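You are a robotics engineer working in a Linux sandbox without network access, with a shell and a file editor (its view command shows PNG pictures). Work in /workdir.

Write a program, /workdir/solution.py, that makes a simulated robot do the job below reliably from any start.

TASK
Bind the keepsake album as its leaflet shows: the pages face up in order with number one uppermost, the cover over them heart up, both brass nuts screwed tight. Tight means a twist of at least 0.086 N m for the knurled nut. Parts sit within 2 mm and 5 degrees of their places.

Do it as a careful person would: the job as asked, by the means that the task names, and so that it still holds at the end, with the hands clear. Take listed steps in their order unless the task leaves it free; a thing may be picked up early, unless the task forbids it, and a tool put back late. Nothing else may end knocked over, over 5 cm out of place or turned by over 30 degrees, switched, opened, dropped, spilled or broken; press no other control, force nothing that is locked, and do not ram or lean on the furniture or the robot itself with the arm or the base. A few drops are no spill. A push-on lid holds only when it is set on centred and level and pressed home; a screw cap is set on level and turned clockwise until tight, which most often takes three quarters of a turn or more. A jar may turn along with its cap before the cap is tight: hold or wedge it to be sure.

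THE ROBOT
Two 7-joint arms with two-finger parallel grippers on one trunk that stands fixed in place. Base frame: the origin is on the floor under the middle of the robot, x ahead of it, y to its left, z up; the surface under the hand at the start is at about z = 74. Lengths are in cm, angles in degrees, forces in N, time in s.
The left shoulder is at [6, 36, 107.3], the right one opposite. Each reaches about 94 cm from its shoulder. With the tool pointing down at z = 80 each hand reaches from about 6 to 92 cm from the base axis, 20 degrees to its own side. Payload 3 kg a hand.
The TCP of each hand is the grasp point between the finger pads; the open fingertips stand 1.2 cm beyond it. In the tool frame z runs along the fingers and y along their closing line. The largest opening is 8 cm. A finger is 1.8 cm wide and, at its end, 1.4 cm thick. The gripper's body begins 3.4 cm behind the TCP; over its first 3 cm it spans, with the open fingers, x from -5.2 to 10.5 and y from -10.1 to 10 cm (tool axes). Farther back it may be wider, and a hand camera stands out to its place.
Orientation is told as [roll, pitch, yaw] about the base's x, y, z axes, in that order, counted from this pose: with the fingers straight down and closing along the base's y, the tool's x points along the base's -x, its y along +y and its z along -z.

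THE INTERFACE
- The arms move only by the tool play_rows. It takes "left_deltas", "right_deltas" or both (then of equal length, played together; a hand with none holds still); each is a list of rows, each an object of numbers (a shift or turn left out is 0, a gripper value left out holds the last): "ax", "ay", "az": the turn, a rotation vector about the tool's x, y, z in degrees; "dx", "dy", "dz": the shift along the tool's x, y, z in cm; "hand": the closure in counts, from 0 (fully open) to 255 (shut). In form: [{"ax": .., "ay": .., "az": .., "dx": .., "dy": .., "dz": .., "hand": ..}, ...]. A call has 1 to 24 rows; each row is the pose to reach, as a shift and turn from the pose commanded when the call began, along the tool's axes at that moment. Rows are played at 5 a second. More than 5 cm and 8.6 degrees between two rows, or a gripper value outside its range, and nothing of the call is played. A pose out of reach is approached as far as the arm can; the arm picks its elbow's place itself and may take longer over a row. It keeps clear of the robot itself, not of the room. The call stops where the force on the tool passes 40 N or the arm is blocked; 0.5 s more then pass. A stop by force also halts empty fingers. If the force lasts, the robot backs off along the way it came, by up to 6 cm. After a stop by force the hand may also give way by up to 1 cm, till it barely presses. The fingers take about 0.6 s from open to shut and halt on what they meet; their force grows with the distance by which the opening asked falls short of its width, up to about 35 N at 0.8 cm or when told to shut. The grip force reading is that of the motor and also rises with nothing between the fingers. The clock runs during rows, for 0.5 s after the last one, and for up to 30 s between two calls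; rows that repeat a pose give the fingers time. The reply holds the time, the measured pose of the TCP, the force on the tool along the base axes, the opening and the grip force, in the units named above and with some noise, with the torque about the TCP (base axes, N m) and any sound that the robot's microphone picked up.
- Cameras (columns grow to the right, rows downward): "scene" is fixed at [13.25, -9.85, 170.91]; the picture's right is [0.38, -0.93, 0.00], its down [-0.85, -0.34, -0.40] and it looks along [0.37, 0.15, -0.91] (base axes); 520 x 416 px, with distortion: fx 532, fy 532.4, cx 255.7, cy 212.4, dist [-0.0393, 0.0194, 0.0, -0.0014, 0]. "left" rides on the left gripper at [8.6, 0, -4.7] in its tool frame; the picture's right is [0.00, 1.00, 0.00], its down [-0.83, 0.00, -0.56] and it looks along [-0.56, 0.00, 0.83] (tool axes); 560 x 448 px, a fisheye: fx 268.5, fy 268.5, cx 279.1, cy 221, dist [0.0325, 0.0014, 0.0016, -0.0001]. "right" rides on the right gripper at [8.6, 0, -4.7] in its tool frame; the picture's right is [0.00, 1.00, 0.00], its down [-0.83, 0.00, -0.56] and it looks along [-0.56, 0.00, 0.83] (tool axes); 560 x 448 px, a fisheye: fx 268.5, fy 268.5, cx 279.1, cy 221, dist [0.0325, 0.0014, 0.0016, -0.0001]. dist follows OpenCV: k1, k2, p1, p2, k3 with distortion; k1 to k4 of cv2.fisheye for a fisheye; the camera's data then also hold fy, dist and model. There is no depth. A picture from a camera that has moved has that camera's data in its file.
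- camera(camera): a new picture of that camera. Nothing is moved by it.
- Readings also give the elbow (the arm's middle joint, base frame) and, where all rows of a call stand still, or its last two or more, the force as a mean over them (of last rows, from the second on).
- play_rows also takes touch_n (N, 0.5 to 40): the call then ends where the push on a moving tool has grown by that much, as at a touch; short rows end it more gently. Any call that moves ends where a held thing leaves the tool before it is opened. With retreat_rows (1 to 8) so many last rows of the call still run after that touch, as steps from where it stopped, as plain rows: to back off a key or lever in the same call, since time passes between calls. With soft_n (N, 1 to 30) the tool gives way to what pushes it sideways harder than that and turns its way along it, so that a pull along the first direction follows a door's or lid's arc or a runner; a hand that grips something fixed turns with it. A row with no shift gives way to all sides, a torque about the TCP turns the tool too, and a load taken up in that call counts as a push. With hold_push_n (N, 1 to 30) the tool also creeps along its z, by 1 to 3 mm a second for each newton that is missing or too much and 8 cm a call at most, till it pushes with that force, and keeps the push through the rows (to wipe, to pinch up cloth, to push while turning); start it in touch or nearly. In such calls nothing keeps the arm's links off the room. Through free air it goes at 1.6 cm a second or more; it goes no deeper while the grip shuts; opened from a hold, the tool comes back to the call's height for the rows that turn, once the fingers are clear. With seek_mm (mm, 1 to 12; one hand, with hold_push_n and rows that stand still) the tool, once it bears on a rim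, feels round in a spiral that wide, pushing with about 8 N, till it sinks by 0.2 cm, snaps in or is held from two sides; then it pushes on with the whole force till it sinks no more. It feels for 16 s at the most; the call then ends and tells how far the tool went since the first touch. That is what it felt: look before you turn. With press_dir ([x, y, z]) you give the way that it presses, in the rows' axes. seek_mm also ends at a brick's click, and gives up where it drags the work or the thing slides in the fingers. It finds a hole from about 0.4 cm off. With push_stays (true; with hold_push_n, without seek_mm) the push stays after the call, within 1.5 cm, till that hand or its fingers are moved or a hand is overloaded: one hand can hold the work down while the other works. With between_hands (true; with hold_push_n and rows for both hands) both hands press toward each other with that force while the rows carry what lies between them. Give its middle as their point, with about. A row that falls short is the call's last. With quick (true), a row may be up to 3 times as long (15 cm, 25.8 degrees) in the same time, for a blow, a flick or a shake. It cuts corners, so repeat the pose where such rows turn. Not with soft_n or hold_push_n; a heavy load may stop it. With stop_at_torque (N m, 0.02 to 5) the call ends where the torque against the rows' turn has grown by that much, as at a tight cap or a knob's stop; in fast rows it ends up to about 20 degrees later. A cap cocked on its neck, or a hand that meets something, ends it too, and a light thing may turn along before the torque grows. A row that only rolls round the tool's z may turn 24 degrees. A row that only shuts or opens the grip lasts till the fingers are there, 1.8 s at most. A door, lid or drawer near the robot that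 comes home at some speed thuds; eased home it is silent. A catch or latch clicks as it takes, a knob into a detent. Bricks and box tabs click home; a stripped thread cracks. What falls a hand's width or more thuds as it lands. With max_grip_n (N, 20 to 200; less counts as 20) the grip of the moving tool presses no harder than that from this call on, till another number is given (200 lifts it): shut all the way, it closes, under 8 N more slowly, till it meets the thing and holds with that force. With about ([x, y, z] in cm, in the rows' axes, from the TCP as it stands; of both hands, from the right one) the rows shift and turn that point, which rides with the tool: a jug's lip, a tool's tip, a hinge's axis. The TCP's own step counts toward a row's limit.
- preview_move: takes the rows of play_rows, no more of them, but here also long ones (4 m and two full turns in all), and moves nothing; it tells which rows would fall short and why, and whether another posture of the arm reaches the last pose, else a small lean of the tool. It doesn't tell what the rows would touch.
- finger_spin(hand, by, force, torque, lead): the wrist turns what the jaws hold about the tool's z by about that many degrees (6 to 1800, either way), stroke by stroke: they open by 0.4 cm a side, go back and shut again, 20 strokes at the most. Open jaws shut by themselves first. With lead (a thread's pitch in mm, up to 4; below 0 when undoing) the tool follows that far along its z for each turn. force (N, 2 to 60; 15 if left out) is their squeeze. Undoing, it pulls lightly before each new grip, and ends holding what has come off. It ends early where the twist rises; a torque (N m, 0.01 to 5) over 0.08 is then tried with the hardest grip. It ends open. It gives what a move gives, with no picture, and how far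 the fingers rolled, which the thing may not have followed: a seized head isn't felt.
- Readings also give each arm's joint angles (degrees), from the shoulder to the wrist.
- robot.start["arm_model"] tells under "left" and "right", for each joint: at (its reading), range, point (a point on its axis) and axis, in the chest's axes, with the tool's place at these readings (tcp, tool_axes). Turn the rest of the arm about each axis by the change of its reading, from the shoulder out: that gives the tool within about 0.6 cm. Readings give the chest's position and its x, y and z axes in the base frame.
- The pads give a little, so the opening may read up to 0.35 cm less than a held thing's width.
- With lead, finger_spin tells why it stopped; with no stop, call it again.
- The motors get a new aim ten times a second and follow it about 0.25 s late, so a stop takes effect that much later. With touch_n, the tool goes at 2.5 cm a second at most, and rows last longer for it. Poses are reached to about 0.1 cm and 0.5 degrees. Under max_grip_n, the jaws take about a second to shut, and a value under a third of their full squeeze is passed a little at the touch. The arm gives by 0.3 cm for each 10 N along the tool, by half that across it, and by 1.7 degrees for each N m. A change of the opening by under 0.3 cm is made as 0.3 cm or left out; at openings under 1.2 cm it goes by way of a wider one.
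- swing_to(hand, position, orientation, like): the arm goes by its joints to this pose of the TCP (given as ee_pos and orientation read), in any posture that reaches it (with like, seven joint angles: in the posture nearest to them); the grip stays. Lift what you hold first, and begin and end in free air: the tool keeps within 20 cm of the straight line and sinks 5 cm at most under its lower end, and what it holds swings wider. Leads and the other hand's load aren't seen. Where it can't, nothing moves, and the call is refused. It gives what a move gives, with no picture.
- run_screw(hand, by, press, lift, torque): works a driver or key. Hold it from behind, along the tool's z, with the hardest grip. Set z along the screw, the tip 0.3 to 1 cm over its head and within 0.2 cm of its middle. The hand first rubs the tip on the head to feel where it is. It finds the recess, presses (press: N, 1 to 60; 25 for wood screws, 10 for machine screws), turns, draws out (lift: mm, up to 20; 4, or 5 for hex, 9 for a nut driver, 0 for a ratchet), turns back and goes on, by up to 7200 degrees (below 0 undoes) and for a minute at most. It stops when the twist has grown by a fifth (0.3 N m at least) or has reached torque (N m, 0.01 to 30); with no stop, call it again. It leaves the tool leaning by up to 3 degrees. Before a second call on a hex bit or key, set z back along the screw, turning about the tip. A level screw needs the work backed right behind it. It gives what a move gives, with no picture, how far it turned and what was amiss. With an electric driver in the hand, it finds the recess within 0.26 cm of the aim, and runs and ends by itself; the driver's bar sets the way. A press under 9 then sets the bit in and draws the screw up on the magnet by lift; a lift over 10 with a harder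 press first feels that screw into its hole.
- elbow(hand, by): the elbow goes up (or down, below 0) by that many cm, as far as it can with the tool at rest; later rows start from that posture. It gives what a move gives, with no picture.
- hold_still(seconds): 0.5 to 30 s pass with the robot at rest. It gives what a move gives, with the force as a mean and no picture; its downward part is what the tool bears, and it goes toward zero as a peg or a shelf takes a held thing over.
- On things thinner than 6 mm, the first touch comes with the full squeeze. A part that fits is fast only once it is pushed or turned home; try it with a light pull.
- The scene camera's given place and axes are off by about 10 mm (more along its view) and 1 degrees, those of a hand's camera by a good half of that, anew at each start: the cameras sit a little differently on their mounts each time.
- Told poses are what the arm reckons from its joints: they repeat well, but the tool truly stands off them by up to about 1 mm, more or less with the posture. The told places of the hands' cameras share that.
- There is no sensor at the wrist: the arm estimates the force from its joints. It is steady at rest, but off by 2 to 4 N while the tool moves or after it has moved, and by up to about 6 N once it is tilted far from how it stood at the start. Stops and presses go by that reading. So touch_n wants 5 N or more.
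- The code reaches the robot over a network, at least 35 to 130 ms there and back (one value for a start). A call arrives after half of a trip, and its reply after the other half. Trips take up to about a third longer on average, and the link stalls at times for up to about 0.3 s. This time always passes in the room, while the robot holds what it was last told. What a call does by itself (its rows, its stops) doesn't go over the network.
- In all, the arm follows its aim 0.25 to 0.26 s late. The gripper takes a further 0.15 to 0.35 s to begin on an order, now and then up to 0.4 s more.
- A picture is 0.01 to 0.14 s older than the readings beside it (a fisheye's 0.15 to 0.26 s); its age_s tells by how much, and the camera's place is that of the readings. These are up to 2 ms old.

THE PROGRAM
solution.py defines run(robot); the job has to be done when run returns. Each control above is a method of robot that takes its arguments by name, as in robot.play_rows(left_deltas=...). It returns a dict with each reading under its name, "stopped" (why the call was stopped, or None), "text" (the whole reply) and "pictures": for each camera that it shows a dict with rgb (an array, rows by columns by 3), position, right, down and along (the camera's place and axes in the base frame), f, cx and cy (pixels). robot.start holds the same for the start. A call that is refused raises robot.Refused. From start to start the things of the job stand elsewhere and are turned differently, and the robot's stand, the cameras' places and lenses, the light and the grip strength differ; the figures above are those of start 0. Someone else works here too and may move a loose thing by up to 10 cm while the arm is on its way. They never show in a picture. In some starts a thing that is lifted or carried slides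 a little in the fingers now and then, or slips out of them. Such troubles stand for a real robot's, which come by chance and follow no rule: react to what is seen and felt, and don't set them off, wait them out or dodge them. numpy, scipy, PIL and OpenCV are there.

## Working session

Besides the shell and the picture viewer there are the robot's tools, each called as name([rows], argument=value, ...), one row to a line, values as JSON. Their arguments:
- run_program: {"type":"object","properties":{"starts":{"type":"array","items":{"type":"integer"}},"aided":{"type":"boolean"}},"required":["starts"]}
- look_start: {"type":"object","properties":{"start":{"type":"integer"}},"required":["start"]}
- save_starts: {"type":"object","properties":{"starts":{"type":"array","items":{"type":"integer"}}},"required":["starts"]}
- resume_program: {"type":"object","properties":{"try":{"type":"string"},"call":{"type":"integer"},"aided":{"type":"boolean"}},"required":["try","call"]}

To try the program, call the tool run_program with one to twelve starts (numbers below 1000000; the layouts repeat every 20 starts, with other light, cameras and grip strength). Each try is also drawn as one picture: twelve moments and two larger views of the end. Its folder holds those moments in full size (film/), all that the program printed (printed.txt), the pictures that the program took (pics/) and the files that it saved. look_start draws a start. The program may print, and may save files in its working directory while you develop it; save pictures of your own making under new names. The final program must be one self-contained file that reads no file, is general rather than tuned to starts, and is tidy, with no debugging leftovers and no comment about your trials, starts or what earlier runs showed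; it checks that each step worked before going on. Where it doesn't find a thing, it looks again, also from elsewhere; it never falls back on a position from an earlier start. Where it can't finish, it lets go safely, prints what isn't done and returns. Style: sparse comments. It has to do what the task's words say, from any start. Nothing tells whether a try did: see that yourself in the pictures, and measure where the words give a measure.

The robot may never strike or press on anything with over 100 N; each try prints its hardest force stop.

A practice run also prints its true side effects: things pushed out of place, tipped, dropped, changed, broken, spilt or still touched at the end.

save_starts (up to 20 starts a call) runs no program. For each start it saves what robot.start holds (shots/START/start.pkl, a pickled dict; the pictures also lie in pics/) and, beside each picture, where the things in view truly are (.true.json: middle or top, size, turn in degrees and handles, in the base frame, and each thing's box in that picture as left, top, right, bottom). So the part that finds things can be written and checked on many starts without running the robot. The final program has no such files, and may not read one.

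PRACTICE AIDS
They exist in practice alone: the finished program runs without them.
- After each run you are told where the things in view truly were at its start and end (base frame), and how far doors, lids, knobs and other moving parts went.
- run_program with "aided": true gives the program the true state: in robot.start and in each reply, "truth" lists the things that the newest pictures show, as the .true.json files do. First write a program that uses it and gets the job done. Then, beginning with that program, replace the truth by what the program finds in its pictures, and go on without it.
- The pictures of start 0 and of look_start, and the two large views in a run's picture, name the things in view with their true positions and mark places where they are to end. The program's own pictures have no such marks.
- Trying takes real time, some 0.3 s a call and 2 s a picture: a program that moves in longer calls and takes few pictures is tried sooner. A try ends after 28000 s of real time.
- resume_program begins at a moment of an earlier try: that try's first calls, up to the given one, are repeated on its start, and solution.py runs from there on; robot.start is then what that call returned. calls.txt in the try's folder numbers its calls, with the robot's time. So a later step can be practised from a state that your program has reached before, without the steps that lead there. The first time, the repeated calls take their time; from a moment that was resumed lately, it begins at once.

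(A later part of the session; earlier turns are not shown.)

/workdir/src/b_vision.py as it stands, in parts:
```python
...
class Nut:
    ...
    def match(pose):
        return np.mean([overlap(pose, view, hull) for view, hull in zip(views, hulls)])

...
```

run_program(starts=[212,213,214,215,216,218,219,200,201,202], aided=true)

```text
start 212: the program ran to its end; ended at 874 s after 502 calls; force stops 0; side effects: none; picture: runs/014_start212/film.png
truly, at the start (base frame, cm): page four middle [57.7, -25.6, 76.1], turned -90.0 degrees; page three middle [47.7, 24.4, 76.1], turned -90.0 degrees; page two middle [57.7, 24.4, 76.1], turned -90.0 degrees; page one middle [47.7, -25.6, 76.1], turned -90.0 degrees; front cover middle [37.7, 24.4, 76.1], turned -90.0 degrees; knurled nut middle [41.1, -1.6, 75.5], turned 141.0 degrees; knurled nut middle [64.4, -26.4, 74.6], turned -88.0 degrees; keepsake album leaflet middle [77.6, -3.3, 87.3], turned -92.0 degrees; back cover with posts middle [50.2, -0.6, 76.3], turned -90.0 degrees; keepsake album project board middle [46.2, -0.6, 74.9], turned -90.0 degrees; cardboard base middle [71.7, 48.9, 74.5], turned 70.0 degrees
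truly, at the end (base frame, cm): page four middle [50.2, -0.5, 75.6], turned -90.0 degrees; page three middle [50.2, -0.6, 75.9], turned -91.0 degrees; page two middle [50.2, -0.6, 76.2], turned -91.0 degrees; page one middle [50.2, -0.6, 76.6], turned -91.0 degrees; front cover middle [50.2, -0.5, 76.9], turned -91.0 degrees; knurled nut middle [48.3, 5.2, 77.8], turned -117.0 degrees; knurled nut middle [52.1, 5.2, 77.8], turned 8.0 degrees
 [59 t72] > look_for [page four]
 [221] STOP  4 (left hand): the held thing left the tool; the co
 [227 t293] > look_for [the cover]
 [255 t330] > look_for [the cover]

start 213: the program ran to its end; ended at 1437 s after 885 calls; force stops 0; side effects: none; picture: runs/014_start213/film.png
truly, at the start (base frame, cm): page four middle [57.7, -25.6, 76.1], turned -90.0 degrees; page three middle [47.7, 24.4, 76.1], turned -90.0 degrees; page two middle [57.7, 24.4, 76.1], turned -90.0 degrees; page one middle [47.7, -25.6, 76.1], turned -90.0 degrees; front cover middle [37.7, 24.4, 76.1], turned -90.0 degrees; knurled nut middle [41.1, -17.5, 75.5], turned 84.0 degrees; knurled nut middle [61.7, -10.6, 75.5], turned 18.0 degrees; back cover with posts middle [50.2, -0.6, 76.3], turned -90.0 degrees; cardboard base middle [74.1, 47.3, 74.5], turned 74.0 degrees; keepsake album project board middle [46.2, -0.6, 74.9], turned -90.0 degrees; keepsake album leaflet middle [77.8, -5.1, 87.3], turned -90.0 degrees
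truly, at the end (base frame, cm): page four middle [50.1, -0.7, 75.6], turned -91.0 degrees; page three middle [50.1, -0.7, 75.9], turned -91.0 degrees; page two middle [50.1, -0.7, 76.2], turned -91.0 degrees; page one middle [50.0, -0.6, 76.6], turned -91.0 degrees; front cover middle [50.0, -0.6, 77.0], turned -92.0 degrees; knurled nut middle [48.3, 5.2, 78.0], turned -115.0 degrees; knurled nut middle [50.4, 5.5, 77.8], turned 143.0 degrees
Traceback (most recent call last):
  File "solution.py", line 1478, in _d
    try: _do(s)
         ~~~^^^
  File "solution.py", line 1380, in do
    self.fasten(side)
    ~~~~~~~~~~~^^^^^^
  File "solution.py", line 1451, in g
    try: r = f(*a, **k)
             ~^^^^^^^^^
  File "solution.py", line 1371, in fasten
    raise Trouble("a nut could not be screwed on")
<run_path>.Trouble: a nut could not be screwed on
 [178] STOP  4 (right hand): the held thing left the tool; the c
 [184 t242] > look_for [page one]
 CHAOS album moved [ 0.4 -2.1 0. 0. 0. 7.8]
 [406] STOP  2 (left hand): the held thing left the tool; the co
 [408] screw -> False d nut[48.3, 5.5, 78.4] y-154.0 t0 d nut[39
 [482] STOP  4 (left hand): the held thing left the tool; the co
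 [695] screw -> False d nut[48.3, 5.2, 78.0] y-115.0 t0 d nut[50
 raise Trouble("a nut could not be screwed on")

start 214: the program ran to its end; ended at 390 s after 304 calls; force stops 0; side effects: none; picture: runs/014_start214/film.png
truly, at the start (base frame, cm): page four middle [57.7, -35.6, 76.1], turned -90.0 degrees; page three middle [47.7, 14.4, 76.1], turned -90.0 degrees; page two middle [57.7, 14.4, 76.1], turned -90.0 degrees; page one middle [47.7, -35.6, 76.1], turned -90.0 degrees; front cover middle [37.7, 14.4, 76.1], turned -90.0 degrees; knurled nut middle [37.4, -16.9, 75.5], turned 130.0 degrees; knurled nut middle [48.1, -25.8, 75.5], turned 137.0 degrees; keepsake album project board middle [46.2, -10.6, 74.9], turned -90.0 degrees; back cover with posts middle [50.2, -10.6, 76.3], turned -90.0 degrees; cardboard base middle [56.5, 37.7, 74.5], turned 78.0 degrees; keepsake album leaflet middle [75.8, -10.3, 87.3], turned -92.0 degrees
truly, at the end (base frame, cm): page four middle [47.3, -10.5, 76.0], turned -91.0 degrees; page three middle [47.3, -10.4, 76.3], turned -90.0 degrees; page two middle [47.3, -10.4, 76.6], turned -90.0 degrees; page one middle [50.7, -13.2, 76.7], turned -92.0 degrees; front cover middle [37.7, 14.4, 76.1], turned -90.0 degrees; knurled nut middle [37.4, -16.9, 75.5], turned 130.0 degrees; knurled nut middle [55.7, -22.8, 75.5], turned 136.0 degrees
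Traceback (most recent call last):
  File "solution.py", line 1478, in _d
    try: _do(s)
         ~~~^^^
  File "solution.py", line 1377, in do
    self.bind(sheet)
    ~~~~~~~~~^^^^^^^
  File "solution.py", line 1451, in g
    try: r = f(*a, **k)
             ~^^^^^^^^^
  File "solution.py", line 1419, in _bind
    _bind0(s, sheet)
    ~~~~~~^^^^^^^^^^
  File "solution.py", line 1117, in bind
    raise Trouble(f"{sheet.name} would not go onto the posts")
<run_path>.Trouble: page one would not go onto the posts
 [128 t167] > look_for [page three]
 [148] STOP  4 (left hand): the held thing left the tool; the co
 CHAOS album moved [ 0.2 -3. 0. 0. 0. 0.5]
 [231 t300] > look_for [page one]
Stopped: page one would not go onto the posts. Not done: page on

start 215: the program ran to its end; ended at 784 s after 566 calls; force stops 0; side effects: none; picture: runs/014_start215/film.png
truly, at the start (base frame, cm): page four middle [57.7, -20.6, 76.1], turned -90.0 degrees; page three middle [47.7, 29.4, 76.1], turned -90.0 degrees; page two middle [57.7, 29.4, 76.1], turned -90.0 degrees; page one middle [47.7, -20.6, 76.1], turned -90.0 degrees; front cover middle [37.7, 29.4, 76.1], turned -90.0 degrees; knurled nut middle [56.5, -5.0, 75.5], turned 73.0 degrees; knurled nut middle [33.5, 2.8, 75.5], turned -105.0 degrees; back cover with posts middle [50.2, 4.4, 76.3], turned -90.0 degrees; keepsake album project board middle [46.2, 4.4, 74.9], turned -90.0 degrees; keepsake album leaflet middle [77.0, -1.2, 87.3], turned -91.0 degrees; cardboard base middle [55.7, 53.6, 74.5], turned 82.0 degrees
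truly, at the end (base frame, cm): page four middle [49.0, 5.1, 76.9], turned -90.0 degrees; page three middle [50.2, 2.8, 76.9], turned -92.0 degrees; page two middle [50.3, 4.3, 77.5], turned -91.0 degrees; page one middle [47.7, -20.5, 76.1], turned -90.0 degrees; front cover middle [37.7, 29.4, 76.1], turned -90.0 degrees; knurled nut middle [56.5, -5.0, 75.5], turned 73.0 degrees; knurled nut middle [33.5, 2.8, 75.5], turned -105.0 degrees
Traceback (most recent call last):
  File "solution.py", line 1478, in _d
    try: _do(s)
         ~~~^^^
  File "solution.py", line 1377, in do
    self.bind(sheet)
    ~~~~~~~~~^^^^^^^
  File "solution.py", line 1451, in g
    try: r = f(*a, **k)
             ~^^^^^^^^^
  File "solution.py", line 1419, in _bind
    _bind0(s, sheet)
    ~~~~~~^^^^^^^^^^
  File "solution.py", line 1117, in bind
    raise Trouble(f"{sheet.name} would not go onto the posts")
<run_path>.Trouble: page one would not go onto the posts
 [128 t170] > look_for [page three]
 CHAOS album moved [ 0.2 -0.4 0. 0. 0. -2.8]
Stopped: page one would not go onto the posts. Not done: page on

start 216: the program ran to its end; ended at 2053 s after 1432 calls; force stops 0; side effects: none; picture: runs/014_start216/film.png
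truly, at the start (base frame, cm): page four middle [57.7, -20.6, 76.1], turned -90.0 degrees; page three middle [47.7, 29.4, 76.1], turned -90.0 degrees; page two middle [57.7, 29.4, 76.1], turned -90.0 degrees; page one middle [47.7, -20.6, 76.1], turned -90.0 degrees; front cover middle [37.7, 29.4, 76.1], turned -90.0 degrees; knurled nut middle [47.6, -30.7, 75.5], turned -1.0 degrees; knurled nut middle [35.6, -4.1, 75.5], turned 103.0 degrees; back cover with posts middle [50.2, 4.4, 76.3], turned -90.0 degrees; keepsake album leaflet middle [77.3, -3.7, 87.3], turned -94.0 degrees; keepsake album project board middle [46.2, 4.4, 74.9], turned -90.0 degrees; cardboard base middle [71.1, 52.8, 74.5], turned 82.0 degrees
truly, at the end (base frame, cm): page four middle [50.2, 4.4, 75.6], turned -90.0 degrees; page three middle [50.2, 4.4, 75.9], turned -90.0 degrees; page two middle [50.3, 4.4, 76.2], turned -90.0 degrees; page one middle [50.3, 4.3, 76.6], turned -90.0 degrees; front cover middle [50.3, 4.4, 76.9], turned -90.0 degrees; knurled nut middle [48.3, 10.2, 77.8], turned 84.0 degrees; knurled nut middle [51.0, 7.2, 77.8], turned 102.0 degrees
Traceback (most recent call last):
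  File "solution.py", line 1478, in _d
    try: _do(s)
         ~~~^^^
  File "solution.py", line 1380, in do
    self.fasten(side)
    ~~~~~~~~~~~^^^^^^
  File "solution.py", line 1451, in g
    try: r = f(*a, **k)
             ~^^^^^^^^^
  File "solution.py", line 1371, in fasten
    raise Trouble("a nut could not be screwed on")
<run_path>.Trouble: a nut could not be screwed on
 CHAOS album moved [-2.1 0.1 0. 0. 0. 3.6]
 [289 t401] > look_for [page one]
 raise Trouble("a nut could not be screwed on")
<run_path>.Trouble: a nut could not be screwed on
Stopped: a nut could not be screwed on. Not done: 1 of the nuts

start 218: the program ran to its end; ended at 818 s after 420 calls; force stops 0; side effects: none; picture: runs/014_start218/film.png
truly, at the start (base frame, cm): page four middle [67.7, -20.6, 76.1], turned -90.0 degrees; page three middle [57.7, 29.4, 76.1], turned -90.0 degrees; page two middle [67.7, 29.4, 76.1], turned -90.0 degrees; page one middle [57.7, -20.6, 76.1], turned -90.0 degrees; front cover middle [47.7, 29.4, 76.1], turned -90.0 degrees; knurled nut middle [50.0, 11.5, 75.5], turned -93.0 degrees; knurled nut middle [53.4, -2.6, 75.5], turned -18.0 degrees; back cover with posts middle [60.2, 4.4, 76.3], turned -90.0 degrees; keepsake album project board middle [56.2, 4.4, 74.9], turned -90.0 degrees
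truly, at the end (base frame, cm): page four middle [60.2, 4.4, 75.6], turned -90.0 degrees; page three middle [60.2, 4.4, 75.9], turned -90.0 degrees; page two middle [60.2, 4.4, 76.2], turned -90.0 degrees; page one middle [60.2, 4.4, 76.6], turned -90.0 degrees; front cover middle [60.2, 4.4, 76.9], turned -90.0 degrees; knurled nut middle [58.4, 10.2, 77.8], turned 3.0 degrees; knurled nut middle [62.2, 10.2, 77.8], turned 80.0 degrees
 [206 t278] > look_for [the cover]

start 219: the program ran to its end; ended at 367 s after 301 calls; force stops 0; side effects: none; picture: runs/014_start219/film.png
truly, at the start (base frame, cm): page four middle [57.7, -20.6, 76.1], turned -90.0 degrees; page three middle [47.7, 29.4, 76.1], turned -90.0 degrees; page two middle [57.7, 29.4, 76.1], turned -90.0 degrees; page one middle [47.7, -20.6, 76.1], turned -90.0 degrees; front cover middle [37.7, 29.4, 76.1], turned -90.0 degrees; knurled nut middle [33.6, -22.5, 75.5], turned -170.0 degrees; knurled nut middle [48.8, -6.4, 75.5], turned 174.0 degrees; back cover with posts middle [50.2, 4.4, 76.3], turned -90.0 degrees; keepsake album project board middle [46.2, 4.4, 74.9], turned -90.0 degrees; keepsake album leaflet middle [78.2, 2.3, 87.3], turned -92.0 degrees; cardboard base middle [70.5, 53.7, 74.5], turned 96.0 degrees
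truly, at the end (base frame, cm): page four middle [46.8, 4.2, 76.0], turned -95.0 degrees; page three middle [47.5, 29.4, 76.1], turned -90.0 degrees; page two middle [57.7, 29.4, 76.1], turned -90.0 degrees; page one middle [47.7, -20.6, 76.1], turned -90.0 degrees; front cover middle [37.7, 29.4, 76.1], turned -90.0 degrees; knurled nut middle [33.6, -22.5, 75.5], turned -170.0 degrees; knurled nut middle [48.8, -6.4, 75.5], turned 174.0 degrees
Traceback (most recent call last):
  File "solution.py", line 1478, in _d
    try: _do(s)
         ~~~^^^
  File "solution.py", line 1377, in do
    self.bind(sheet)
    ~~~~~~~~~^^^^^^^
  File "solution.py", line 1451, in g
    try: r = f(*a, **k)
             ~^^^^^^^^^
  File "solution.py", line 1419, in _bind
    _bind0(s, sheet)
    ~~~~~~^^^^^^^^^^
  File "solution.py", line 1117, in bind
    raise Trouble(f"{sheet.name} would not go onto the posts")
<run_path>.Trouble: page three would not go onto the posts
 CHAOS album moved [-0.1 -3.8 0. 0. 0. 4.4]
Stopped: page three would not go onto the posts. Not done: page

start 200: the program ran to its end; ended at 605 s after 281 calls; force stops 0; side effects: none; picture: runs/014_start200/film.png
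truly, at the start (base frame, cm): page four middle [62.7, -30.6, 76.1], turned -90.0 degrees; page three middle [52.7, 19.4, 76.1], turned -90.0 degrees; page two middle [62.7, 19.4, 76.1], turned -90.0 degrees; page one middle [52.7, -30.6, 76.1], turned -90.0 degrees; front cover middle [42.7, 19.4, 76.1], turned -90.0 degrees; knurled nut middle [35.0, -0.5, 75.5], turned -69.0 degrees; knurled nut middle [44.8, -3.4, 75.5], turned -28.0 degrees; back cover with posts middle [55.2, -5.6, 76.3], turned -90.0 degrees; keepsake album leaflet middle [82.7, -8.2, 87.3], turned -94.0 degrees; keepsake album project board middle [51.2, -5.6, 74.9], turned -90.0 degrees; cardboard base middle [71.0, 42.4, 74.5], turned 90.0 degrees
truly, at the end (base frame, cm): page four middle [55.2, -5.6, 75.6], turned -89.0 degrees; page three middle [55.2, -5.6, 75.9], turned -89.0 degrees; page two middle [55.2, -5.7, 76.2], turned -89.0 degrees; page one middle [55.2, -5.6, 76.6], turned -89.0 degrees; front cover middle [55.2, -5.7, 76.9], turned -89.0 degrees; knurled nut middle [57.1, 0.2, 77.8], turned 27.0 degrees; knurled nut middle [53.3, 0.1, 77.8], turned 72.0 degrees

start 201: the program ran to its end; ended at 1151 s after 620 calls; force stops 1, the hardest at 49 N; side effects: none; picture: runs/014_start201/film.png
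truly, at the start (base frame, cm): page four middle [57.7, -20.6, 76.1], turned -90.0 degrees; page three middle [47.7, 29.4, 76.1], turned -90.0 degrees; page two middle [57.7, 29.4, 76.1], turned -90.0 degrees; page one middle [47.7, -20.6, 76.1], turned -90.0 degrees; front cover middle [37.7, 29.4, 76.1], turned -90.0 degrees; knurled nut middle [52.3, -8.5, 75.5], turned -155.0 degrees; knurled nut middle [29.8, -11.3, 75.5], turned 12.0 degrees; keepsake album leaflet middle [78.4, 3.2, 87.3], turned -97.0 degrees; back cover with posts middle [50.2, 4.4, 76.3], turned -90.0 degrees; keepsake album project board middle [46.2, 4.4, 74.9], turned -90.0 degrees
truly, at the end (base frame, cm): page four middle [50.2, 4.5, 75.6], turned -90.0 degrees; page three middle [50.2, 4.5, 75.9], turned -90.0 degrees; page two middle [50.2, 4.5, 76.2], turned -90.0 degrees; page one middle [50.2, 4.5, 76.6], turned -90.0 degrees; front cover middle [50.1, 4.5, 76.9], turned -90.0 degrees; knurled nut middle [48.3, 10.3, 77.8], turned -173.0 degrees; knurled nut middle [52.1, 10.2, 77.8], turned 60.0 degrees
 [334] STOP  5 (left hand): the force on the tool passed its lim
 [401] screw -> False d nut[49.3, 13.8, 75.8] y-47.0 t90 d nut[4
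 [468] screw -> False d nut[50.9, 13.6, 75.8] y140.0 t90 d nut[4

start 202: the program ran to its end; ended at 792 s after 424 calls; force stops 0; side effects: none; picture: runs/014_start202/film.png
truly, at the start (base frame, cm): page four middle [57.7, -20.6, 76.1], turned -90.0 degrees; page three middle [47.7, 29.4, 76.1], turned -90.0 degrees; page two middle [57.7, 29.4, 76.1], turned -90.0 degrees; page one middle [47.7, -20.6, 76.1], turned -90.0 degrees; front cover middle [37.7, 29.4, 76.1], turned -90.0 degrees; knurled nut middle [60.3, 4.6, 75.5], turned -167.0 degrees; knurled nut middle [44.0, 9.4, 75.5], turned 101.0 degrees; keepsake album project board middle [46.2, 4.4, 74.9], turned -90.0 degrees; back cover with posts middle [50.2, 4.4, 76.3], turned -90.0 degrees; cardboard base middle [55.9, 54.9, 74.5], turned 102.0 degrees; keepsake album leaflet middle [77.3, 10.7, 87.3], turned -91.0 degrees
truly, at the end (base frame, cm): page four middle [50.1, 4.5, 75.6], turned -91.0 degrees; page three middle [50.0, 4.5, 75.9], turned -91.0 degrees; page two middle [50.0, 4.5, 76.2], turned -91.0 degrees; page one middle [50.0, 4.4, 76.6], turned -91.0 degrees; front cover middle [50.0, 4.4, 76.9], turned -91.0 degrees; knurled nut middle [48.3, 10.3, 77.8], turned -70.0 degrees; knurled nut middle [52.1, 10.2, 77.8], turned -164.0 degrees
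 [59 t74] > look_for [page four]
 [85] STOP  5 (right hand): the held thing left the tool; the co
 CHAOS album moved [-0.5 3.2 0. 0. 0. 1.4]
```

```bash
cd /workdir && cat > dev/tr.sh <<'E'
#!/bin/bash
# tr.sh RUN FROMCALL TOCALL
awk -v a=$2 -v b=$3 '{ if (match($0,/\[[0-9]+[] ]/) && RSTART<8) n=substr($0,RSTART+1,RLENGTH-2)+0; if (n>=a && n<=b) print }' runs/$1/trace.txt | grep -v 'changed by as much\|closed_end\|plan_grasp\|lower -> 0.00\|fingers rolled' | sed 's/  */ /g; s/d nut/N/g' | cut -c1-${4:-170}
E
chmod +x dev/tr.sh; grep -n 'CHAOS\|> fasten' runs/014_start216/trace.txt | cut -c1-100; n=$(grep '> fasten \[-1' runs/014_start216/trace.txt | sed -E 's/\[([0-9]+).*/\1/'); dev/tr.sh 014_start216 $n $((n+260))
```

```text
35:  CHAOS album moved [-2.1  0.1  0.   0.   0.   3.6]
104:  CHAOS drop at [50.19  1.75 79.37] w 0.0
133:  CHAOS drop at [52.08  8.68 80.11] w 0.0
140:  CHAOS drop at [50.18  1.7  79.72] w 0.0
169:  CHAOS drop at [ 47.7  -20.59  80.04] w 0.0
210:[346 t480] > fasten [1]
222:  CHAOS drop at [ 47.65 -30.65  78.85] w 0.0
236:  CHAOS drop at [51.07  7.25 80.82] w 0.0
253:  CHAOS drop at [49.29 10.14 79.92] w 0.0
327:[835 t1260] > fasten [-1]
 [835] nut_gap -> 0.12 N[48.3, 10.2, 77.8] y84.0 t0 N[51.0, 7.2, 77.8] y102.0 t0
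 [835] screw -> True N[48.3, 10.2, 77.8] y84.0 t0 N[51.0, 7.2, 77.8] y102.0 t0
[835] fasten -> None N[48.3, 10.2, 77.8] y84.0 t0 N[51.0, 7.2, 77.8] y102.0 t0
[835 t1260] > fasten [-1]
 [864] next_spot -> [51.51 4.24 75.63] 
 [864 t1298] > pick_nut [left [51.51 4.24 75.63]]
 [872] measure_nut -> None 
 [872] pick_nut -> None N[48.3, 10.2, 77.8] y84.0 t0 N[51.0, 7.2, 77.8] y102.0 t0
 [901] next_spot -> None 
 fit nut_gap Fit(<[52.01 10.2 77.67] r[-0. -0.1 -0. ]> 0.00)
 fit nut_gap Fit(<[52.09 10.12 78.11] r[ 0. -0.1 0. ]> 0.00)
 [910] nut_gap -> None N[48.3, 10.2, 77.8] y84.0 t0 N[51.0, 7.2, 77.8] y102.0 t0
 [939] next_spot -> [53.1 7.57 75.63] 
 [939 t1398] > pick_nut [left [53.1 7.57 75.63]]
 [947] measure_nut -> None 
 [947] pick_nut -> None N[48.3, 10.2, 77.8] y84.0 t0 N[51.0, 7.2, 77.8] y102.0 t0
 [976] next_spot -> [51.46 10.44 75.57] 
 [976 t1447] > pick_nut [left [51.46 10.44 75.57]]
 [984] measure_nut -> None 
 [984] pick_nut -> None N[48.3, 10.2, 77.8] y84.0 t0 N[51.0, 7.2, 77.8] y102.0 t0
 [1013] next_spot -> [51.22 4.42 75.63] 
 [1013 t1496] > pick_nut [left [51.22 4.42 75.63]]
 [1021] measure_nut -> None 
 [1021] pick_nut -> None N[48.3, 10.2, 77.8] y84.0 t0 N[51.0, 7.2, 77.8] y102.0 t0
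 [1050] next_spot -> [53.22 10.11 75.57] 
 [1050 t1546] > pick_nut [left [53.22 10.11 75.57]]
 [1058] measure_nut -> None 
 [1058] pick_nut -> None N[48.3, 10.2, 77.8] y84.0 t0 N[51.0, 7.2, 77.8] y102.0 t0
 [1087] next_spot -> [53.1 4.95 75.63] 
 [1087 t1595] > pick_nut [left [53.1 4.95 75.63]]
 [1095] measure_nut -> None 
 [1095] pick_nut -> None N[48.3, 10.2, 77.8] y84.0 t0 N[51.0, 7.2, 77.8] y102.0 t0
```

```bash
cd /workdir && dev/tr.sh 014_start201 290 500 | head -90
```

```text
 [290] measure_nut -> <[ 29.79 -11.3 75.58] r[-0. -0. 0.]> 
 [293] measure_nut -> <[ 29.79 -11.31 75.61] r[-0.1 -0. 0. ]> 
 [297] pick_nut -> <[ 0. -0. 0.79] rf[ 0.1 0. 180. ]> N[54.9, 0.4, 75.8] y-108.0 t85 N[29.8, -11.3, 75.6] y12.0 t0
 [297 t391] > start_nut [left <[ 0. -0. 0.79] rf[ 0.1 0. 180. ]> 1]
 CHAOS drop at [51.09 10.17 80.13] w 0.0
 fit measure_posts Fit(<[50.11 4.38 75.51] r[-0. 0. 89.8]> 0.86)
 [307] measure_posts -> True 
 [307] start_nut -> False N[54.9, 0.4, 75.8] y-108.0 t85 N[50.8, 10.3, 77.8] y14.0 t0
The fingers have lost a nut; looking for it.
 [312] next_spot -> [55.39 0.07 75.7 ] 
 [312 t410] > pick_nut [left [55.39 0.07 75.7 ]]
 [320] measure_nut -> <[54.88 0.35 75.84] r[-129.6 9.4 118.5]> 
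 [325] measure_nut -> <[54.86 0.32 75.87] r[-130.8 8. 116.9]> 
 [329] pick_nut -> <[-0.49 0. 0.5 ] r[ 0. 96.4 0. ]> N[54.9, 0.4, 75.8] y-106.0 t86 N[50.8, 10.3, 77.8] y14.0 t0
 [329 t435] > stage_nut [left <[-0.49 0. 0.5 ] r[ 0. 96.4 0. ]>]
 CHAOS drop at [55.41 0.24 77.94] w 0.0
 [334] STOP play_rows stopped in row 5 (left hand): the force on the tool passed its limit at 49 N (the readings are from after the stop); the commanded pose is now the m
 [335] put_back -> None 
 [336] stage_nut -> None N[54.6, 0.4, 75.8] y-108.0 t85 N[50.1, 10.6, 78.0] y16.0 t4
 [340] next_spot -> [55.48 0.1 75.7 ] 
 [340 t453] > pick_nut [left [55.48 0.1 75.7 ]]
 [348] measure_nut -> <[54.65 0.43 75.81] r[-129.5 8.6 119.2]> 
 [353] measure_nut -> <[54.64 0.41 75.84] r[-129.5 8.4 118.5]> 
 [357] pick_nut -> <[-0.54 -0. 0.66] r[ 0. 95.4 0. ]> N[54.6, 0.4, 75.8] y-107.0 t87 N[50.1, 10.6, 78.0] y16.0 t4
 [357 t478] > stage_nut [left <[-0.54 -0. 0.66] r[ 0. 95.4 0. ]>]
 [362] put_back -> None 
 [363] stage_nut -> None N[36.6, 4.2, 75.5] y-71.0 t0 N[50.1, 10.6, 78.0] y16.0 t4
 [363] next_spot -> [36.61 4.66 76.02] 
 [363 t490] > pick_nut [left [36.61 4.66 76.02]]
 [371] measure_nut -> <[36.59 4.23 75.55] r[ 0. 0. -0.]> 
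 [374] measure_nut -> <[36.59 4.22 75.56] r[-0. 0. 0.]> 
 [378] pick_nut -> <[ 0.04 -0. 0.79] rf[ 0.1 -0. -180. ]> N[36.6, 4.2, 75.5] y-71.0 t0 N[50.1, 10.6, 78.0] y16.0 t4
 [378 t508] > start_nut [left <[ 0.04 -0. 0.79] rf[ 0.1 -0. -180. ]> 1]
 fit measure_posts Fit(<[50.15 4.48 75.5 ] r[-0. 0. 89.8]> 0.84)
 [385] measure_posts -> True 
 fit start_nut Fit(<[50.93 10.17 79.38] r[-0.1 0.5 -0.3]> 0.60)
 [387] lower -> 0.86 
 [387] start_nut -> True N[48.3, 10.2, 79.0] y-70.0 t7 N[49.4, 10.6, 77.8] y16.0 t1
 [387 t518] > screw [left 1]
 [387 t518] > spin [left 1080 0.12]
 [388] STOP finger_spin the grip shut on nothing
 [388] spin -> False N[49.3, 13.8, 75.8] y-47.0 t90 N[49.4, 9.7, 77.8] y11.0 t0
 [388 t540] > spin [left 1080 0.12]
 [389] STOP finger_spin the jaws are shut, and hold nothing
 [389] spin -> False N[49.3, 13.8, 75.8] y-47.0 t90 N[49.4, 9.7, 77.8] y11.0 t0
 [389 t543] > spin [left 1080 0.12]
 [390] STOP finger_spin the jaws are shut, and hold nothing
 [390] spin -> False N[49.3, 13.8, 75.8] y-47.0 t90 N[49.4, 9.7, 77.8] y11.0 t0
 [390 t545] > spin [left 40 0.16]
 [391] STOP finger_spin the jaws are shut, and hold nothing
 [391] spin -> False N[49.3, 13.8, 75.8] y-47.0 t90 N[49.4, 9.7, 77.8] y11.0 t0
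 fit nut_gap Fit(<[48.21 10.52 77.73] r[ 0.1 -0. 0. ]> 0.17)
 fit nut_gap Fit(<[48.41 10.42 78.43] r[0.2 0. 0. ]> 0.17)
 [401] nut_gap -> None N[49.3, 13.8, 75.8] y-47.0 t90 N[49.4, 9.7, 77.8] y11.0 t0
 [401] screw -> False N[49.3, 13.8, 75.8] y-47.0 t90 N[49.4, 9.7, 77.8] y11.0 t0
 [406] next_spot -> [49.49 13.68 75.7 ] 
 [406 t563] > pick_nut [left [49.49 13.68 75.7 ]]
 [414] measure_nut -> <[49.36 13.79 75.81] r[-33. 86.2 32.6]> 
 [419] measure_nut -> <[49.36 13.79 75.81] r[-33. 85.9 32.8]> 
 [423] pick_nut -> <[ 0.52 -0. 0.68] r[ 0. 90.5 0. ]> N[49.3, 13.8, 75.8] y-48.0 t90 N[49.4, 9.7, 77.8] y11.0 t0
 [423 t584] > stage_nut [left <[ 0.52 -0. 0.68] r[ 0. 90.5 0. ]>]
 [429] put_back -> None 
 [430] stage_nut -> None N[36.6, 4.9, 75.5] y120.0 t0 N[49.4, 9.7, 77.8] y11.0 t0
 [430] next_spot -> [36.65 5.4 76.52] 
 [430 t598] > pick_nut [left [36.65 5.4 76.52]]
 [438] measure_nut -> <[36.57 4.95 75.56] r[-0. -0. -0.]> 
 [441] measure_nut -> <[36.56 4.94 75.61] r[-0.1 -0. 0. ]> 
 [445] pick_nut -> <[-0.04 0. 0.75] rf[ 0.1 0. 180. ]> N[36.6, 5.0, 75.6] y121.0 t0 N[49.4, 9.7, 77.8] y11.0 t0
 [445 t616] > start_nut [left <[-0.04 0. 0.75] rf[ 0.1 0. 180. ]> 1]
 fit measure_posts Fit(<[50.11 4.45 75.56] r[-0. 0. 89.8]> 0.89)
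 [452] measure_posts -> True 
 fit start_nut Fit(<[51.03 10.33 79.31] r[-0.1 0.1 -0.3]> 0.97)
 [454] lower -> 1.01 
 [454] start_nut -> True N[48.4, 10.2, 79.1] y121.0 t2 N[49.5, 9.7, 77.8] y10.0 t0
 [454 t626] > screw [left 1]
 [454 t626] > spin [left 1080 0.12]
 [455] STOP finger_spin the grip shut on nothing
 [455] spin -> False N[50.9, 13.6, 75.8] y140.0 t90 N[48.5, 9.1, 77.8] y-6.0 t0
 [455 t648] > spin [left 1080 0.12]
 [456] STOP finger_spin the jaws are shut, and hold nothing
 [456] spin -> False N[50.9, 13.6, 75.8] y140.0 t90 N[48.5, 9.1, 77.8] y-6.0 t0
 [456 t650] > spin [left 1080 0.12]
 [457] STOP finger_spin the jaws are shut, and hold nothing
 [457] spin -> False N[50.9, 13.6, 75.8] y140.0 t90 N[48.5, 9.1, 77.8] y-6.0 t0
 [457 t652] > spin [left 40 0.16]
 [458] STOP finger_spin the jaws are shut, and hold nothing
 [458] spin -> False N[50.9, 13.6, 75.8] y140.0 t90 N[48.5, 9.1, 77.8] y-6.0 t0
 fit nut_gap Fit(<[48.39 10.41 78.12] r[ 0.1 0. -0. ]> 0.10)
 fit nut_gap Fit(<[48.35 10.36 78.6 ] r[-0.1 -0.1 0. ]> 0.11)
 [468] nut_gap -> None N[50.9, 13.6, 75.8] y140.0 t90 N[48.5, 9.1, 77.8] y-6.0 t0
```

```bash
cd /workdir && grep -h -B1 'start_nut -> True' runs/012*/trace.txt | grep -o 'lower -> .*' | awk '{printf "%s ", $3}'; echo; dev/tr.sh 014_start213 395 420 ; echo ...; dev/tr.sh 014_start213 470 720 | grep -v 'fit \|next_spot\|jaws are' | head -70
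```

```text
0.29 0.23 0.00 0.30 0.22 0.00 0.00 0.00 0.00 0.00 0.00 0.00 0.00 0.00 0.00 0.00 0.27 0.29 0.27 0.00 0.00 0.00 0.00 0.00 
 [396] nut_gap -> 0.42 N[48.3, 5.4, 78.1] y173.0 t2 N[39.0, 0.1, 75.5] y18.0 t0
 [396 t692] > straddle [left 1 0.42]
 [399] straddle -> None N[48.3, 5.4, 78.1] y173.0 t2 N[39.0, 0.1, 75.5] y18.0 t0
 [399 t697] > spin [left -1800 0.16]
 [400] spin -> False N[48.3, 5.3, 78.0] y-147.0 t0 N[39.0, 0.1, 75.5] y18.0 t0
 [401 t762] > stage_nut [left <[0. 0. 0.8] rf[0. 0. 0.]>]
 CHAOS drop at [48.19 5.28 80.14] w 1.66
 [406] STOP play_rows stopped in row 2 (left hand): the held thing left the tool; the commanded pose is now the measured one
 [407] put_back -> None 
 [408] stage_nut -> None N[48.3, 5.5, 78.4] y-154.0 t0 N[39.0, 0.1, 75.5] y18.0 t0
 [408] screw -> False N[48.3, 5.5, 78.4] y-154.0 t0 N[39.0, 0.1, 75.5] y18.0 t0
 [412] next_spot -> [38.95 0.09 75.62] 
 [412 t776] > pick_nut [left [38.95 0.09 75.62]]
 [420] measure_nut -> <[38.93 0.07 75.49] r[ 0. 0. -0.]> 
...
 [474] measure_nut -> <[42.68 4.28 75.75] r[ 128.6 -0.1 -125.8]> 
 [477] measure_nut -> <[42.68 4.28 75.74] r[-127.9 0.5 126.3]> 
 [481] pick_nut -> <[-0.04 -0. 0.51] r[ 0. 89.3 0. ]> N[48.4, 5.3, 78.4] y-160.0 t0 N[42.7, 4.3, 75.9] y90.0 t90
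 [481 t866] > stage_nut [left <[-0.04 -0. 0.51] r[ 0. 89.3 0. ]>]
 [482] STOP play_rows stopped in row 4 (left hand): the held thing left the tool; the commanded pose is now the measured one
 [484] put_back -> None 
 [485] stage_nut -> None N[48.4, 5.3, 78.4] y-160.0 t0 N[43.1, 4.1, 75.5] y79.0 t0
 [489 t880] > pick_nut [left [43.11 4.06 75.62]]
 [497] measure_nut -> <[43.12 3.99 75.52] r[0. 0. 0.]> 
 [500] measure_nut -> <[43.13 4. 75.52] r[ 0. 0. -0.]> 
 [504] pick_nut -> <[0.03 0. 0.75] rf[ 0.1 -0. -180. ]> N[48.4, 5.3, 78.4] y-160.0 t0 N[43.1, 4.0, 75.6] y79.0 t0
 [504 t899] > start_nut [left <[0.03 0. 0.75] rf[ 0.1 -0. -180. ]> 1]
 CHAOS drop at [51.07 5.25 79.93] w 1.66
 [514] measure_posts -> False 
 [514] start_nut -> False N[49.4, 5.9, 78.4] y-165.0 t0 N[51.1, 5.3, 78.2] y78.0 t0
 [514 t910] > stage_nut [left <[0.03 0. 0.75] rf[ 0.1 -0. -180. ]>]
 [518] lower -> 0.86 
 [519] put_back -> None 
 [520] stage_nut -> None N[44.1, 5.6, 78.4] y-140.0 t0 N[36.7, -0.5, 75.5] y78.0 t0
 [520 t919] > find_album [left]
 [527 t926] > reseat [left <[50.19 -0.58 75.33] r[ 0. 0. 89.8]>]
 [527 t926] > clasp [left]
 [534] clasp -> True N[44.1, 5.6, 78.4] y-140.0 t0 N[36.7, -0.5, 75.5] y78.0 t0
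 [539] put_back -> None 
 [540] reseat -> None N[48.4, 5.2, 78.4] y-160.0 t2 N[36.7, -0.5, 75.5] y78.0 t0
 [540] find_album -> None N[48.4, 5.2, 78.4] y-160.0 t2 N[36.7, -0.5, 75.5] y78.0 t0
 [540 t949] > pick_nut [left [36.66 -0.54 75.63]]
 [548] measure_nut -> <[36.68 -0.58 75.5 ] r[ 0. -0. -0.]> 
 [551] measure_nut -> <[36.68 -0.58 75.5 ] r[-0. -0. -0.]> 
 [555] pick_nut -> <[ 0.02 -0. 0.75] rf[ 0. -0. -180.]> N[48.4, 5.2, 78.4] y-160.0 t2 N[36.7, -0.5, 75.6] y78.0 t0
 [555 t969] > start_nut [left <[ 0.02 -0. 0.75] rf[ 0. -0. -180.]> 1]
 [562] measure_posts -> False 
 [562] start_nut -> False N[48.4, 5.2, 78.4] y-160.0 t2 N[51.1, 5.3, 79.2] y78.0 t0
 [562 t976] > stage_nut [left <[ 0.02 -0. 0.75] rf[ 0. -0. -180.]>]
 [567] put_back -> None 
 [568] stage_nut -> None N[48.3, 5.3, 78.0] y-160.0 t0 N[36.6, -0.5, 75.5] y74.0 t0
 [568 t987] > find_album [left]
 [575 t995] > reseat [left <[50.19 -0.58 75.33] r[ 0. 0. 89.8]>]
 [575 t995] > clasp [left]
 [582] clasp -> True N[48.2, 5.3, 78.0] y-160.0 t0 N[36.6, -0.5, 75.5] y74.0 t0
 [588] put_back -> None 
 [589] reseat -> None N[48.3, 5.2, 78.0] y-160.0 t0 N[36.6, -0.5, 75.5] y74.0 t0
 [589] find_album -> None N[48.3, 5.2, 78.0] y-160.0 t0 N[36.6, -0.5, 75.5] y74.0 t0
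 [589 t1019] > pick_nut [left [36.66 -0.54 75.63]]
 [597] measure_nut -> <[36.53 -0.56 75.49] r[ 0. -0. 0.]> 
 [600] measure_nut -> <[36.53 -0.56 75.51] r[-0. -0. -0.]> 
 [604] pick_nut -> <[0.02 0. 0.75] rf[ 0.2 -0. -180. ]> N[48.3, 5.2, 78.0] y-160.0 t0 N[36.5, -0.6, 75.6] y74.0 t1
 [604 t1039] > start_nut [left <[0.02 0. 0.75] rf[ 0.2 -0. -180. ]> 1]
 [611] measure_posts -> False 
 [611] start_nut -> False N[48.3, 5.2, 78.0] y-160.0 t0 N[51.1, 5.2, 79.2] y75.0 t0
 [611 t1047] > stage_nut [left <[0.02 0. 0.75] rf[ 0.2 -0. -180. ]>]
 [616] put_back -> None 
 [617] stage_nut -> None N[48.3, 5.2, 78.0] y-160.0 t0 N[36.7, -0.5, 75.5] y75.0 t0
 [617 t1057] > find_album [left]
 [624 t1065] > reseat [left <[50.19 -0.58 75.33] r[ 0. 0. 89.8]>]
 [624] reseat -> None N[48.3, 5.2, 78.0] y-160.0 t0 N[36.7, -0.5, 75.5] y75.0 t0
 [624] find_album -> None N[48.3, 5.2, 78.0] y-160.0 t0 N[36.7, -0.5, 75.5] y75.0 t0
 [624 t1065] > pick_nut [left [36.66 -0.54 75.63]]
 [631] measure_nut -> <[36.67 -0.54 75.47] r[-0. -0. -0.]> 
 [634] measure_nut -> <[36.67 -0.54 75.49] r[-0. -0. -0.]> 
 [638] pick_nut -> <[0.02 0. 0.77] rf[ 0. -0. -180.]> N[48.3, 5.2, 78.0] y-160.0 t0 N[36.7, -0.5, 75.6] y75.0 t0
 [638 t1083] > start_nut [left <[0.02 0. 0.77] rf[ 0. -0. -180.]> 1]
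 [645] measure_posts -> False 
 [645] start_nut -> False N[48.3, 5.2, 78.0] y-160.0 t0 N[51.0, 5.2, 79.3] y75.0 t0
 [645 t1090] > stage_nut [left <[0.02 0. 0.77] rf[ 0. -0. -180.]>]
 [650] put_back -> None 
 [651] stage_nut -> None N[48.3, 5.2, 78.0] y-160.0 t0 N[36.6, -0.7, 75.5] y75.0 t0
 [651 t1100] > find_album [left]
 [658 t1108] > reseat [left <[50.19 -0.58 75.33] r[ 0. 0. 89.8]>]
 [658] reseat -> None N[48.3, 5.2, 78.0] y-160.0 t0 N[36.6, -0.7, 75.5] y75.0 t0
```

```bash
cd /workdir && dev/tr.sh 014_start219 55 200 150 | grep -v 'fit held\|fit measure' | head -60; echo; dev/tr.sh 014_start215 190 330 150 | grep -v 'fit held\|fit measure' | head -50
```

```text
 [58] held_sheet -> <[-0.03 0.07 0.62] rf[-0. 0.1 0.1]> four[50.2, 4.5, 77.3] y-90.0 t0
 [60] thread_sheet -> True four[50.2, 4.5, 75.6] y-90.0 t0
 fit bind Fit(<[50.33 4.43 75.7 ] r[ 0.2 -0.4 89.8]> 0.98)
 [63] is_seated -> True four[50.2, 4.5, 75.6] y-90.0 t0
 [65 t80] > calibrate [left]
 [86] calibrate -> Fit(<[47.73 29.45 76.3 ] r[-0.1 -0.4 90. ]> 0.91) 
 [86] calibrate -> None 
 [86 t108] > clasp [left]
 [93] clasp -> True N[33.6, -22.5, 75.5] y-170.0 t0 N[48.8, -6.4, 75.5] y174.0 t0
 [98] lower -> 0.36 
 [99] put_back -> None 
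 CHAOS album moved [-0.1 -3.8 0. 0. 0. 4.4]
[100] bind -> None four[46.8, 4.3, 76.0] y-95.0 t0
[100 t129] > bind [page three]
 [107] locate_sheet -> V three[47.7, 29.4, 76.1] y-90.0 t0
 [107] is_seated -> False three[47.7, 29.4, 76.1] y-90.0 t0
 [110] pick_sheet -> <[ 0.05 -0. 0.66] rf[0. 0. 0.]> three[47.7, 29.4, 76.1] y-90.0 t1
 [115] held_sheet -> <[0.01 0.03 0.57] rf[-1.1 -0.1 -0.1]> three[50.4, 1.7, 78.6] y-90.0 t1
 [115] measure_posts -> True 
 [119] held_sheet -> <[0.01 0.03 0.57] rf[-1.1 -0. -0.1]> three[50.9, 4.1, 77.3] y-92.0 t0
 [121] thread_sheet -> True three[50.9, 4.0, 76.1] y-92.0 t11
 fit bind Fit(<[50.95 4.03 76.31] r[ 8.8 7.3 88.2]> 0.99)
 [124] is_seated -> False three[50.9, 4.0, 76.1] y-92.0 t11
 [131] locate_sheet -> V three[50.9, 4.0, 76.1] y-92.0 t11
 [131] is_seated -> False three[50.9, 4.0, 76.1] y-92.0 t11
 [134] pick_sheet -> <[-0.02 -0. 0.91] rf[0. 0. 0.]> three[50.9, 4.0, 76.1] y-91.0 t11
 [139] held_sheet -> <[-0.04 0.03 0.9 ] rf[-0.5 -0.6 -0.7]> three[50.8, 1.5, 78.6] y-91.0 t1
 [139] measure_posts -> True 
 CHAOS drop at [50.92 4.05 79.25] w 0.04
 [144] thread_sheet -> False three[50.9, 4.0, 76.1] y-91.0 t11
The fingers have lost page three; looking for it.
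 [151] locate_sheet -> V three[50.9, 4.0, 76.1] y-91.0 t11
 [151] is_seated -> False three[50.9, 4.0, 76.1] y-91.0 t11
 [154] pick_sheet -> <[ 0. -0. 0.88] rf[0. 0. 0.]> three[50.9, 4.1, 76.0] y-91.0 t10
 [159] held_sheet -> <[0.03 0.03 0.86] rf[ 0.1 -0.3 -0.8]> three[50.9, 1.5, 78.6] y-91.0 t0
 [159] measure_posts -> True 
 [163] held_sheet -> <[0.03 0.03 0.86] rf[ 0.1 -0.3 -0.8]> three[50.9, 4.0, 77.3] y-92.0 t0
 [165] lower -> 0.31 
 [166] thread_sheet -> True three[50.9, 4.1, 76.1] y-91.0 t11
 fit bind Fit(<[50.97 4.09 76.3 ] r[ 8.6 7.2 88.3]> 1.00)
 [169] is_seated -> False three[50.9, 4.1, 76.1] y-91.0 t11
 [176] locate_sheet -> V three[50.9, 4.1, 76.1] y-91.0 t11
 [176] is_seated -> False three[50.9, 4.1, 76.1] y-91.0 t11
 [179] pick_sheet -> <[-0.02 -0. 0.88] rf[0. 0. 0.]> three[51.0, 4.1, 76.1] y-91.0 t11
 [184] held_sheet -> <[-0. 0.03 0.85] rf[ 0.1 -0.3 -0.3]> three[50.9, 1.4, 78.7] y-91.0 t1
 [184] measure_posts -> True 
 CHAOS drop at [50.87 4.09 79.74] w 0.04
 [189] thread_sheet -> False three[50.8, 4.0, 76.1] y-92.0 t11
The fingers have lost page three; looking for it.
 [196] locate_sheet -> V three[50.8, 4.0, 76.1] y-92.0 t11
 [196] is_seated -> False three[50.8, 4.0, 76.1] y-92.0 t11
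 [199] pick_sheet -> <[0.04 0. 0.88] rf[0. 0. 0.]> three[50.8, 4.0, 76.1] y-92.0 t11

 [191] lower -> 0.41 
 [192] put_back -> None 
 CHAOS album moved [ 0.2 -0.4 0. 0. 0. -2.8]
[193] bind -> None e two[49.8, 4.7, 76.6] y-87.0 t0
[193 t258] > bind [page one]
 [201] locate_sheet -> V e one[47.7, -20.6, 76.1] y-90.0 t0
 [201] is_seated -> False e one[47.7, -20.6, 76.1] y-90.0 t0
 [204] pick_sheet -> <[ 0.01 -0. 0.64] rf[0. 0. 0.]> e one[47.7, -20.6, 76.1] y-90.0 t0
 CHAOS drop at [49.44 -4.83 80.05] w 0.0
 [209] thread_sheet -> False e one[49.5, -4.9, 76.5] y-90.0 t11
The fingers have lost page one; looking for it.
 [216] locate_sheet -> V e one[49.5, -4.9, 76.5] y-90.0 t11
 [216] is_seated -> False e one[49.5, -4.9, 76.5] y-90.0 t11
 [219] pick_sheet -> <[ 0.02 -0. 0.93] rf[0. 0. 0.]> e one[49.5, -4.9, 76.5] y-90.0 t11
 [224] held_sheet -> <[0.02 0.01 0.93] rf[-0. 0.1 -0. ]> e one[50.3, 1.8, 78.8] y-90.0 t0
 [224] measure_posts -> False 
 CHAOS drop at [50.22 1.18 79.76] w 0.0
 [228] thread_sheet -> False e one[50.4, 1.1, 76.9] y-90.0 t4
The fingers have lost page one; looking for it.
 [228 t304] > find_album [right]
 fit find_album Fit(<[49.8 4.72 76.95] r[ 0.5 0. 92.6]> 0.39)
 [236 t314] > reseat [right <[50.12 4.45 75.37] r[ 0. 0. 90.]>]
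 [236 t314] > clasp [right]
 [243] clasp -> True N[56.5, -5.0, 75.5] y73.0 t0 N[33.5, 2.8, 75.5] y-105.0 t0
 [248] lower -> 1.07 
 [249] put_back -> None 
 [250] reseat -> None N[56.5, -5.0, 75.5] y73.0 t0 N[33.5, 2.8, 75.5] y-105.0 t0
 [250] find_album -> None N[56.5, -5.0, 75.5] y73.0 t0 N[33.5, 2.8, 75.5] y-105.0 t0
 [257] locate_sheet -> V e one[50.2, 0.8, 77.3] y-91.0 t12
 [257] is_seated -> False e one[50.2, 0.8, 77.3] y-91.0 t12
 [260] pick_sheet -> <[-0.95 -0. 0.86] rf[0. 0. 0.]> e one[50.2, 0.8, 77.2] y-91.0 t12
 [265] held_sheet -> <[-0.99 0.01 0.92] rf[-1. 2.3 0.2]> e one[50.2, 1.8, 78.7] y-90.0 t3
 [265] measure_posts -> False 
 [268] held_sheet -> <[-1. 0.01 0.96] rf[-1. 5.5 0.1]> e one[50.6, 2.4, 78.7] y-90.0 t3
 [268] measure_posts -> False 
 [271] held_sheet -> <[-1.01 0.01 0.99] rf[-1. 7.3 0.1]> e one[49.5, 1.7, 78.7] y-90.0 t2
 [271] measure_posts -> False 
 [274] held_sheet -> <[-1. 0.01 1.03] rf[-0.9 9.8 0.1]> e one[50.8, 1.4, 78.6] y-90.0 t3
 [274] measure_posts -> False 
 [277] held_sheet -> <[-1. 0.01 1.05] rf[-0.7 10.7 0.1]> e one[50.1, 2.5, 78.8] y-90.0 t1
 [277] measure_posts -> False 
 [277] thread_sheet -> False e one[50.1, 2.5, 78.8] y-90.0 t1
 [282] put_back -> None 
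 [282 t370] > find_album [right]
 fit find_album Fit(<[48.9 5.53 77.67] r[ 0.3 -0.3 92.4]> 0.25)
 [290 t380] > reseat [right <[50.12 4.45 75.37] r[ 0. 0. 90.]>]
 [290 t380] > clasp [right]
 [297] clasp -> True N[56.5, -5.0, 75.5] y73.0 t0 N[33.5, 2.8, 75.5] y-105.0 t0
 [301] lower -> 1.41 
 [302] put_back -> None 
```

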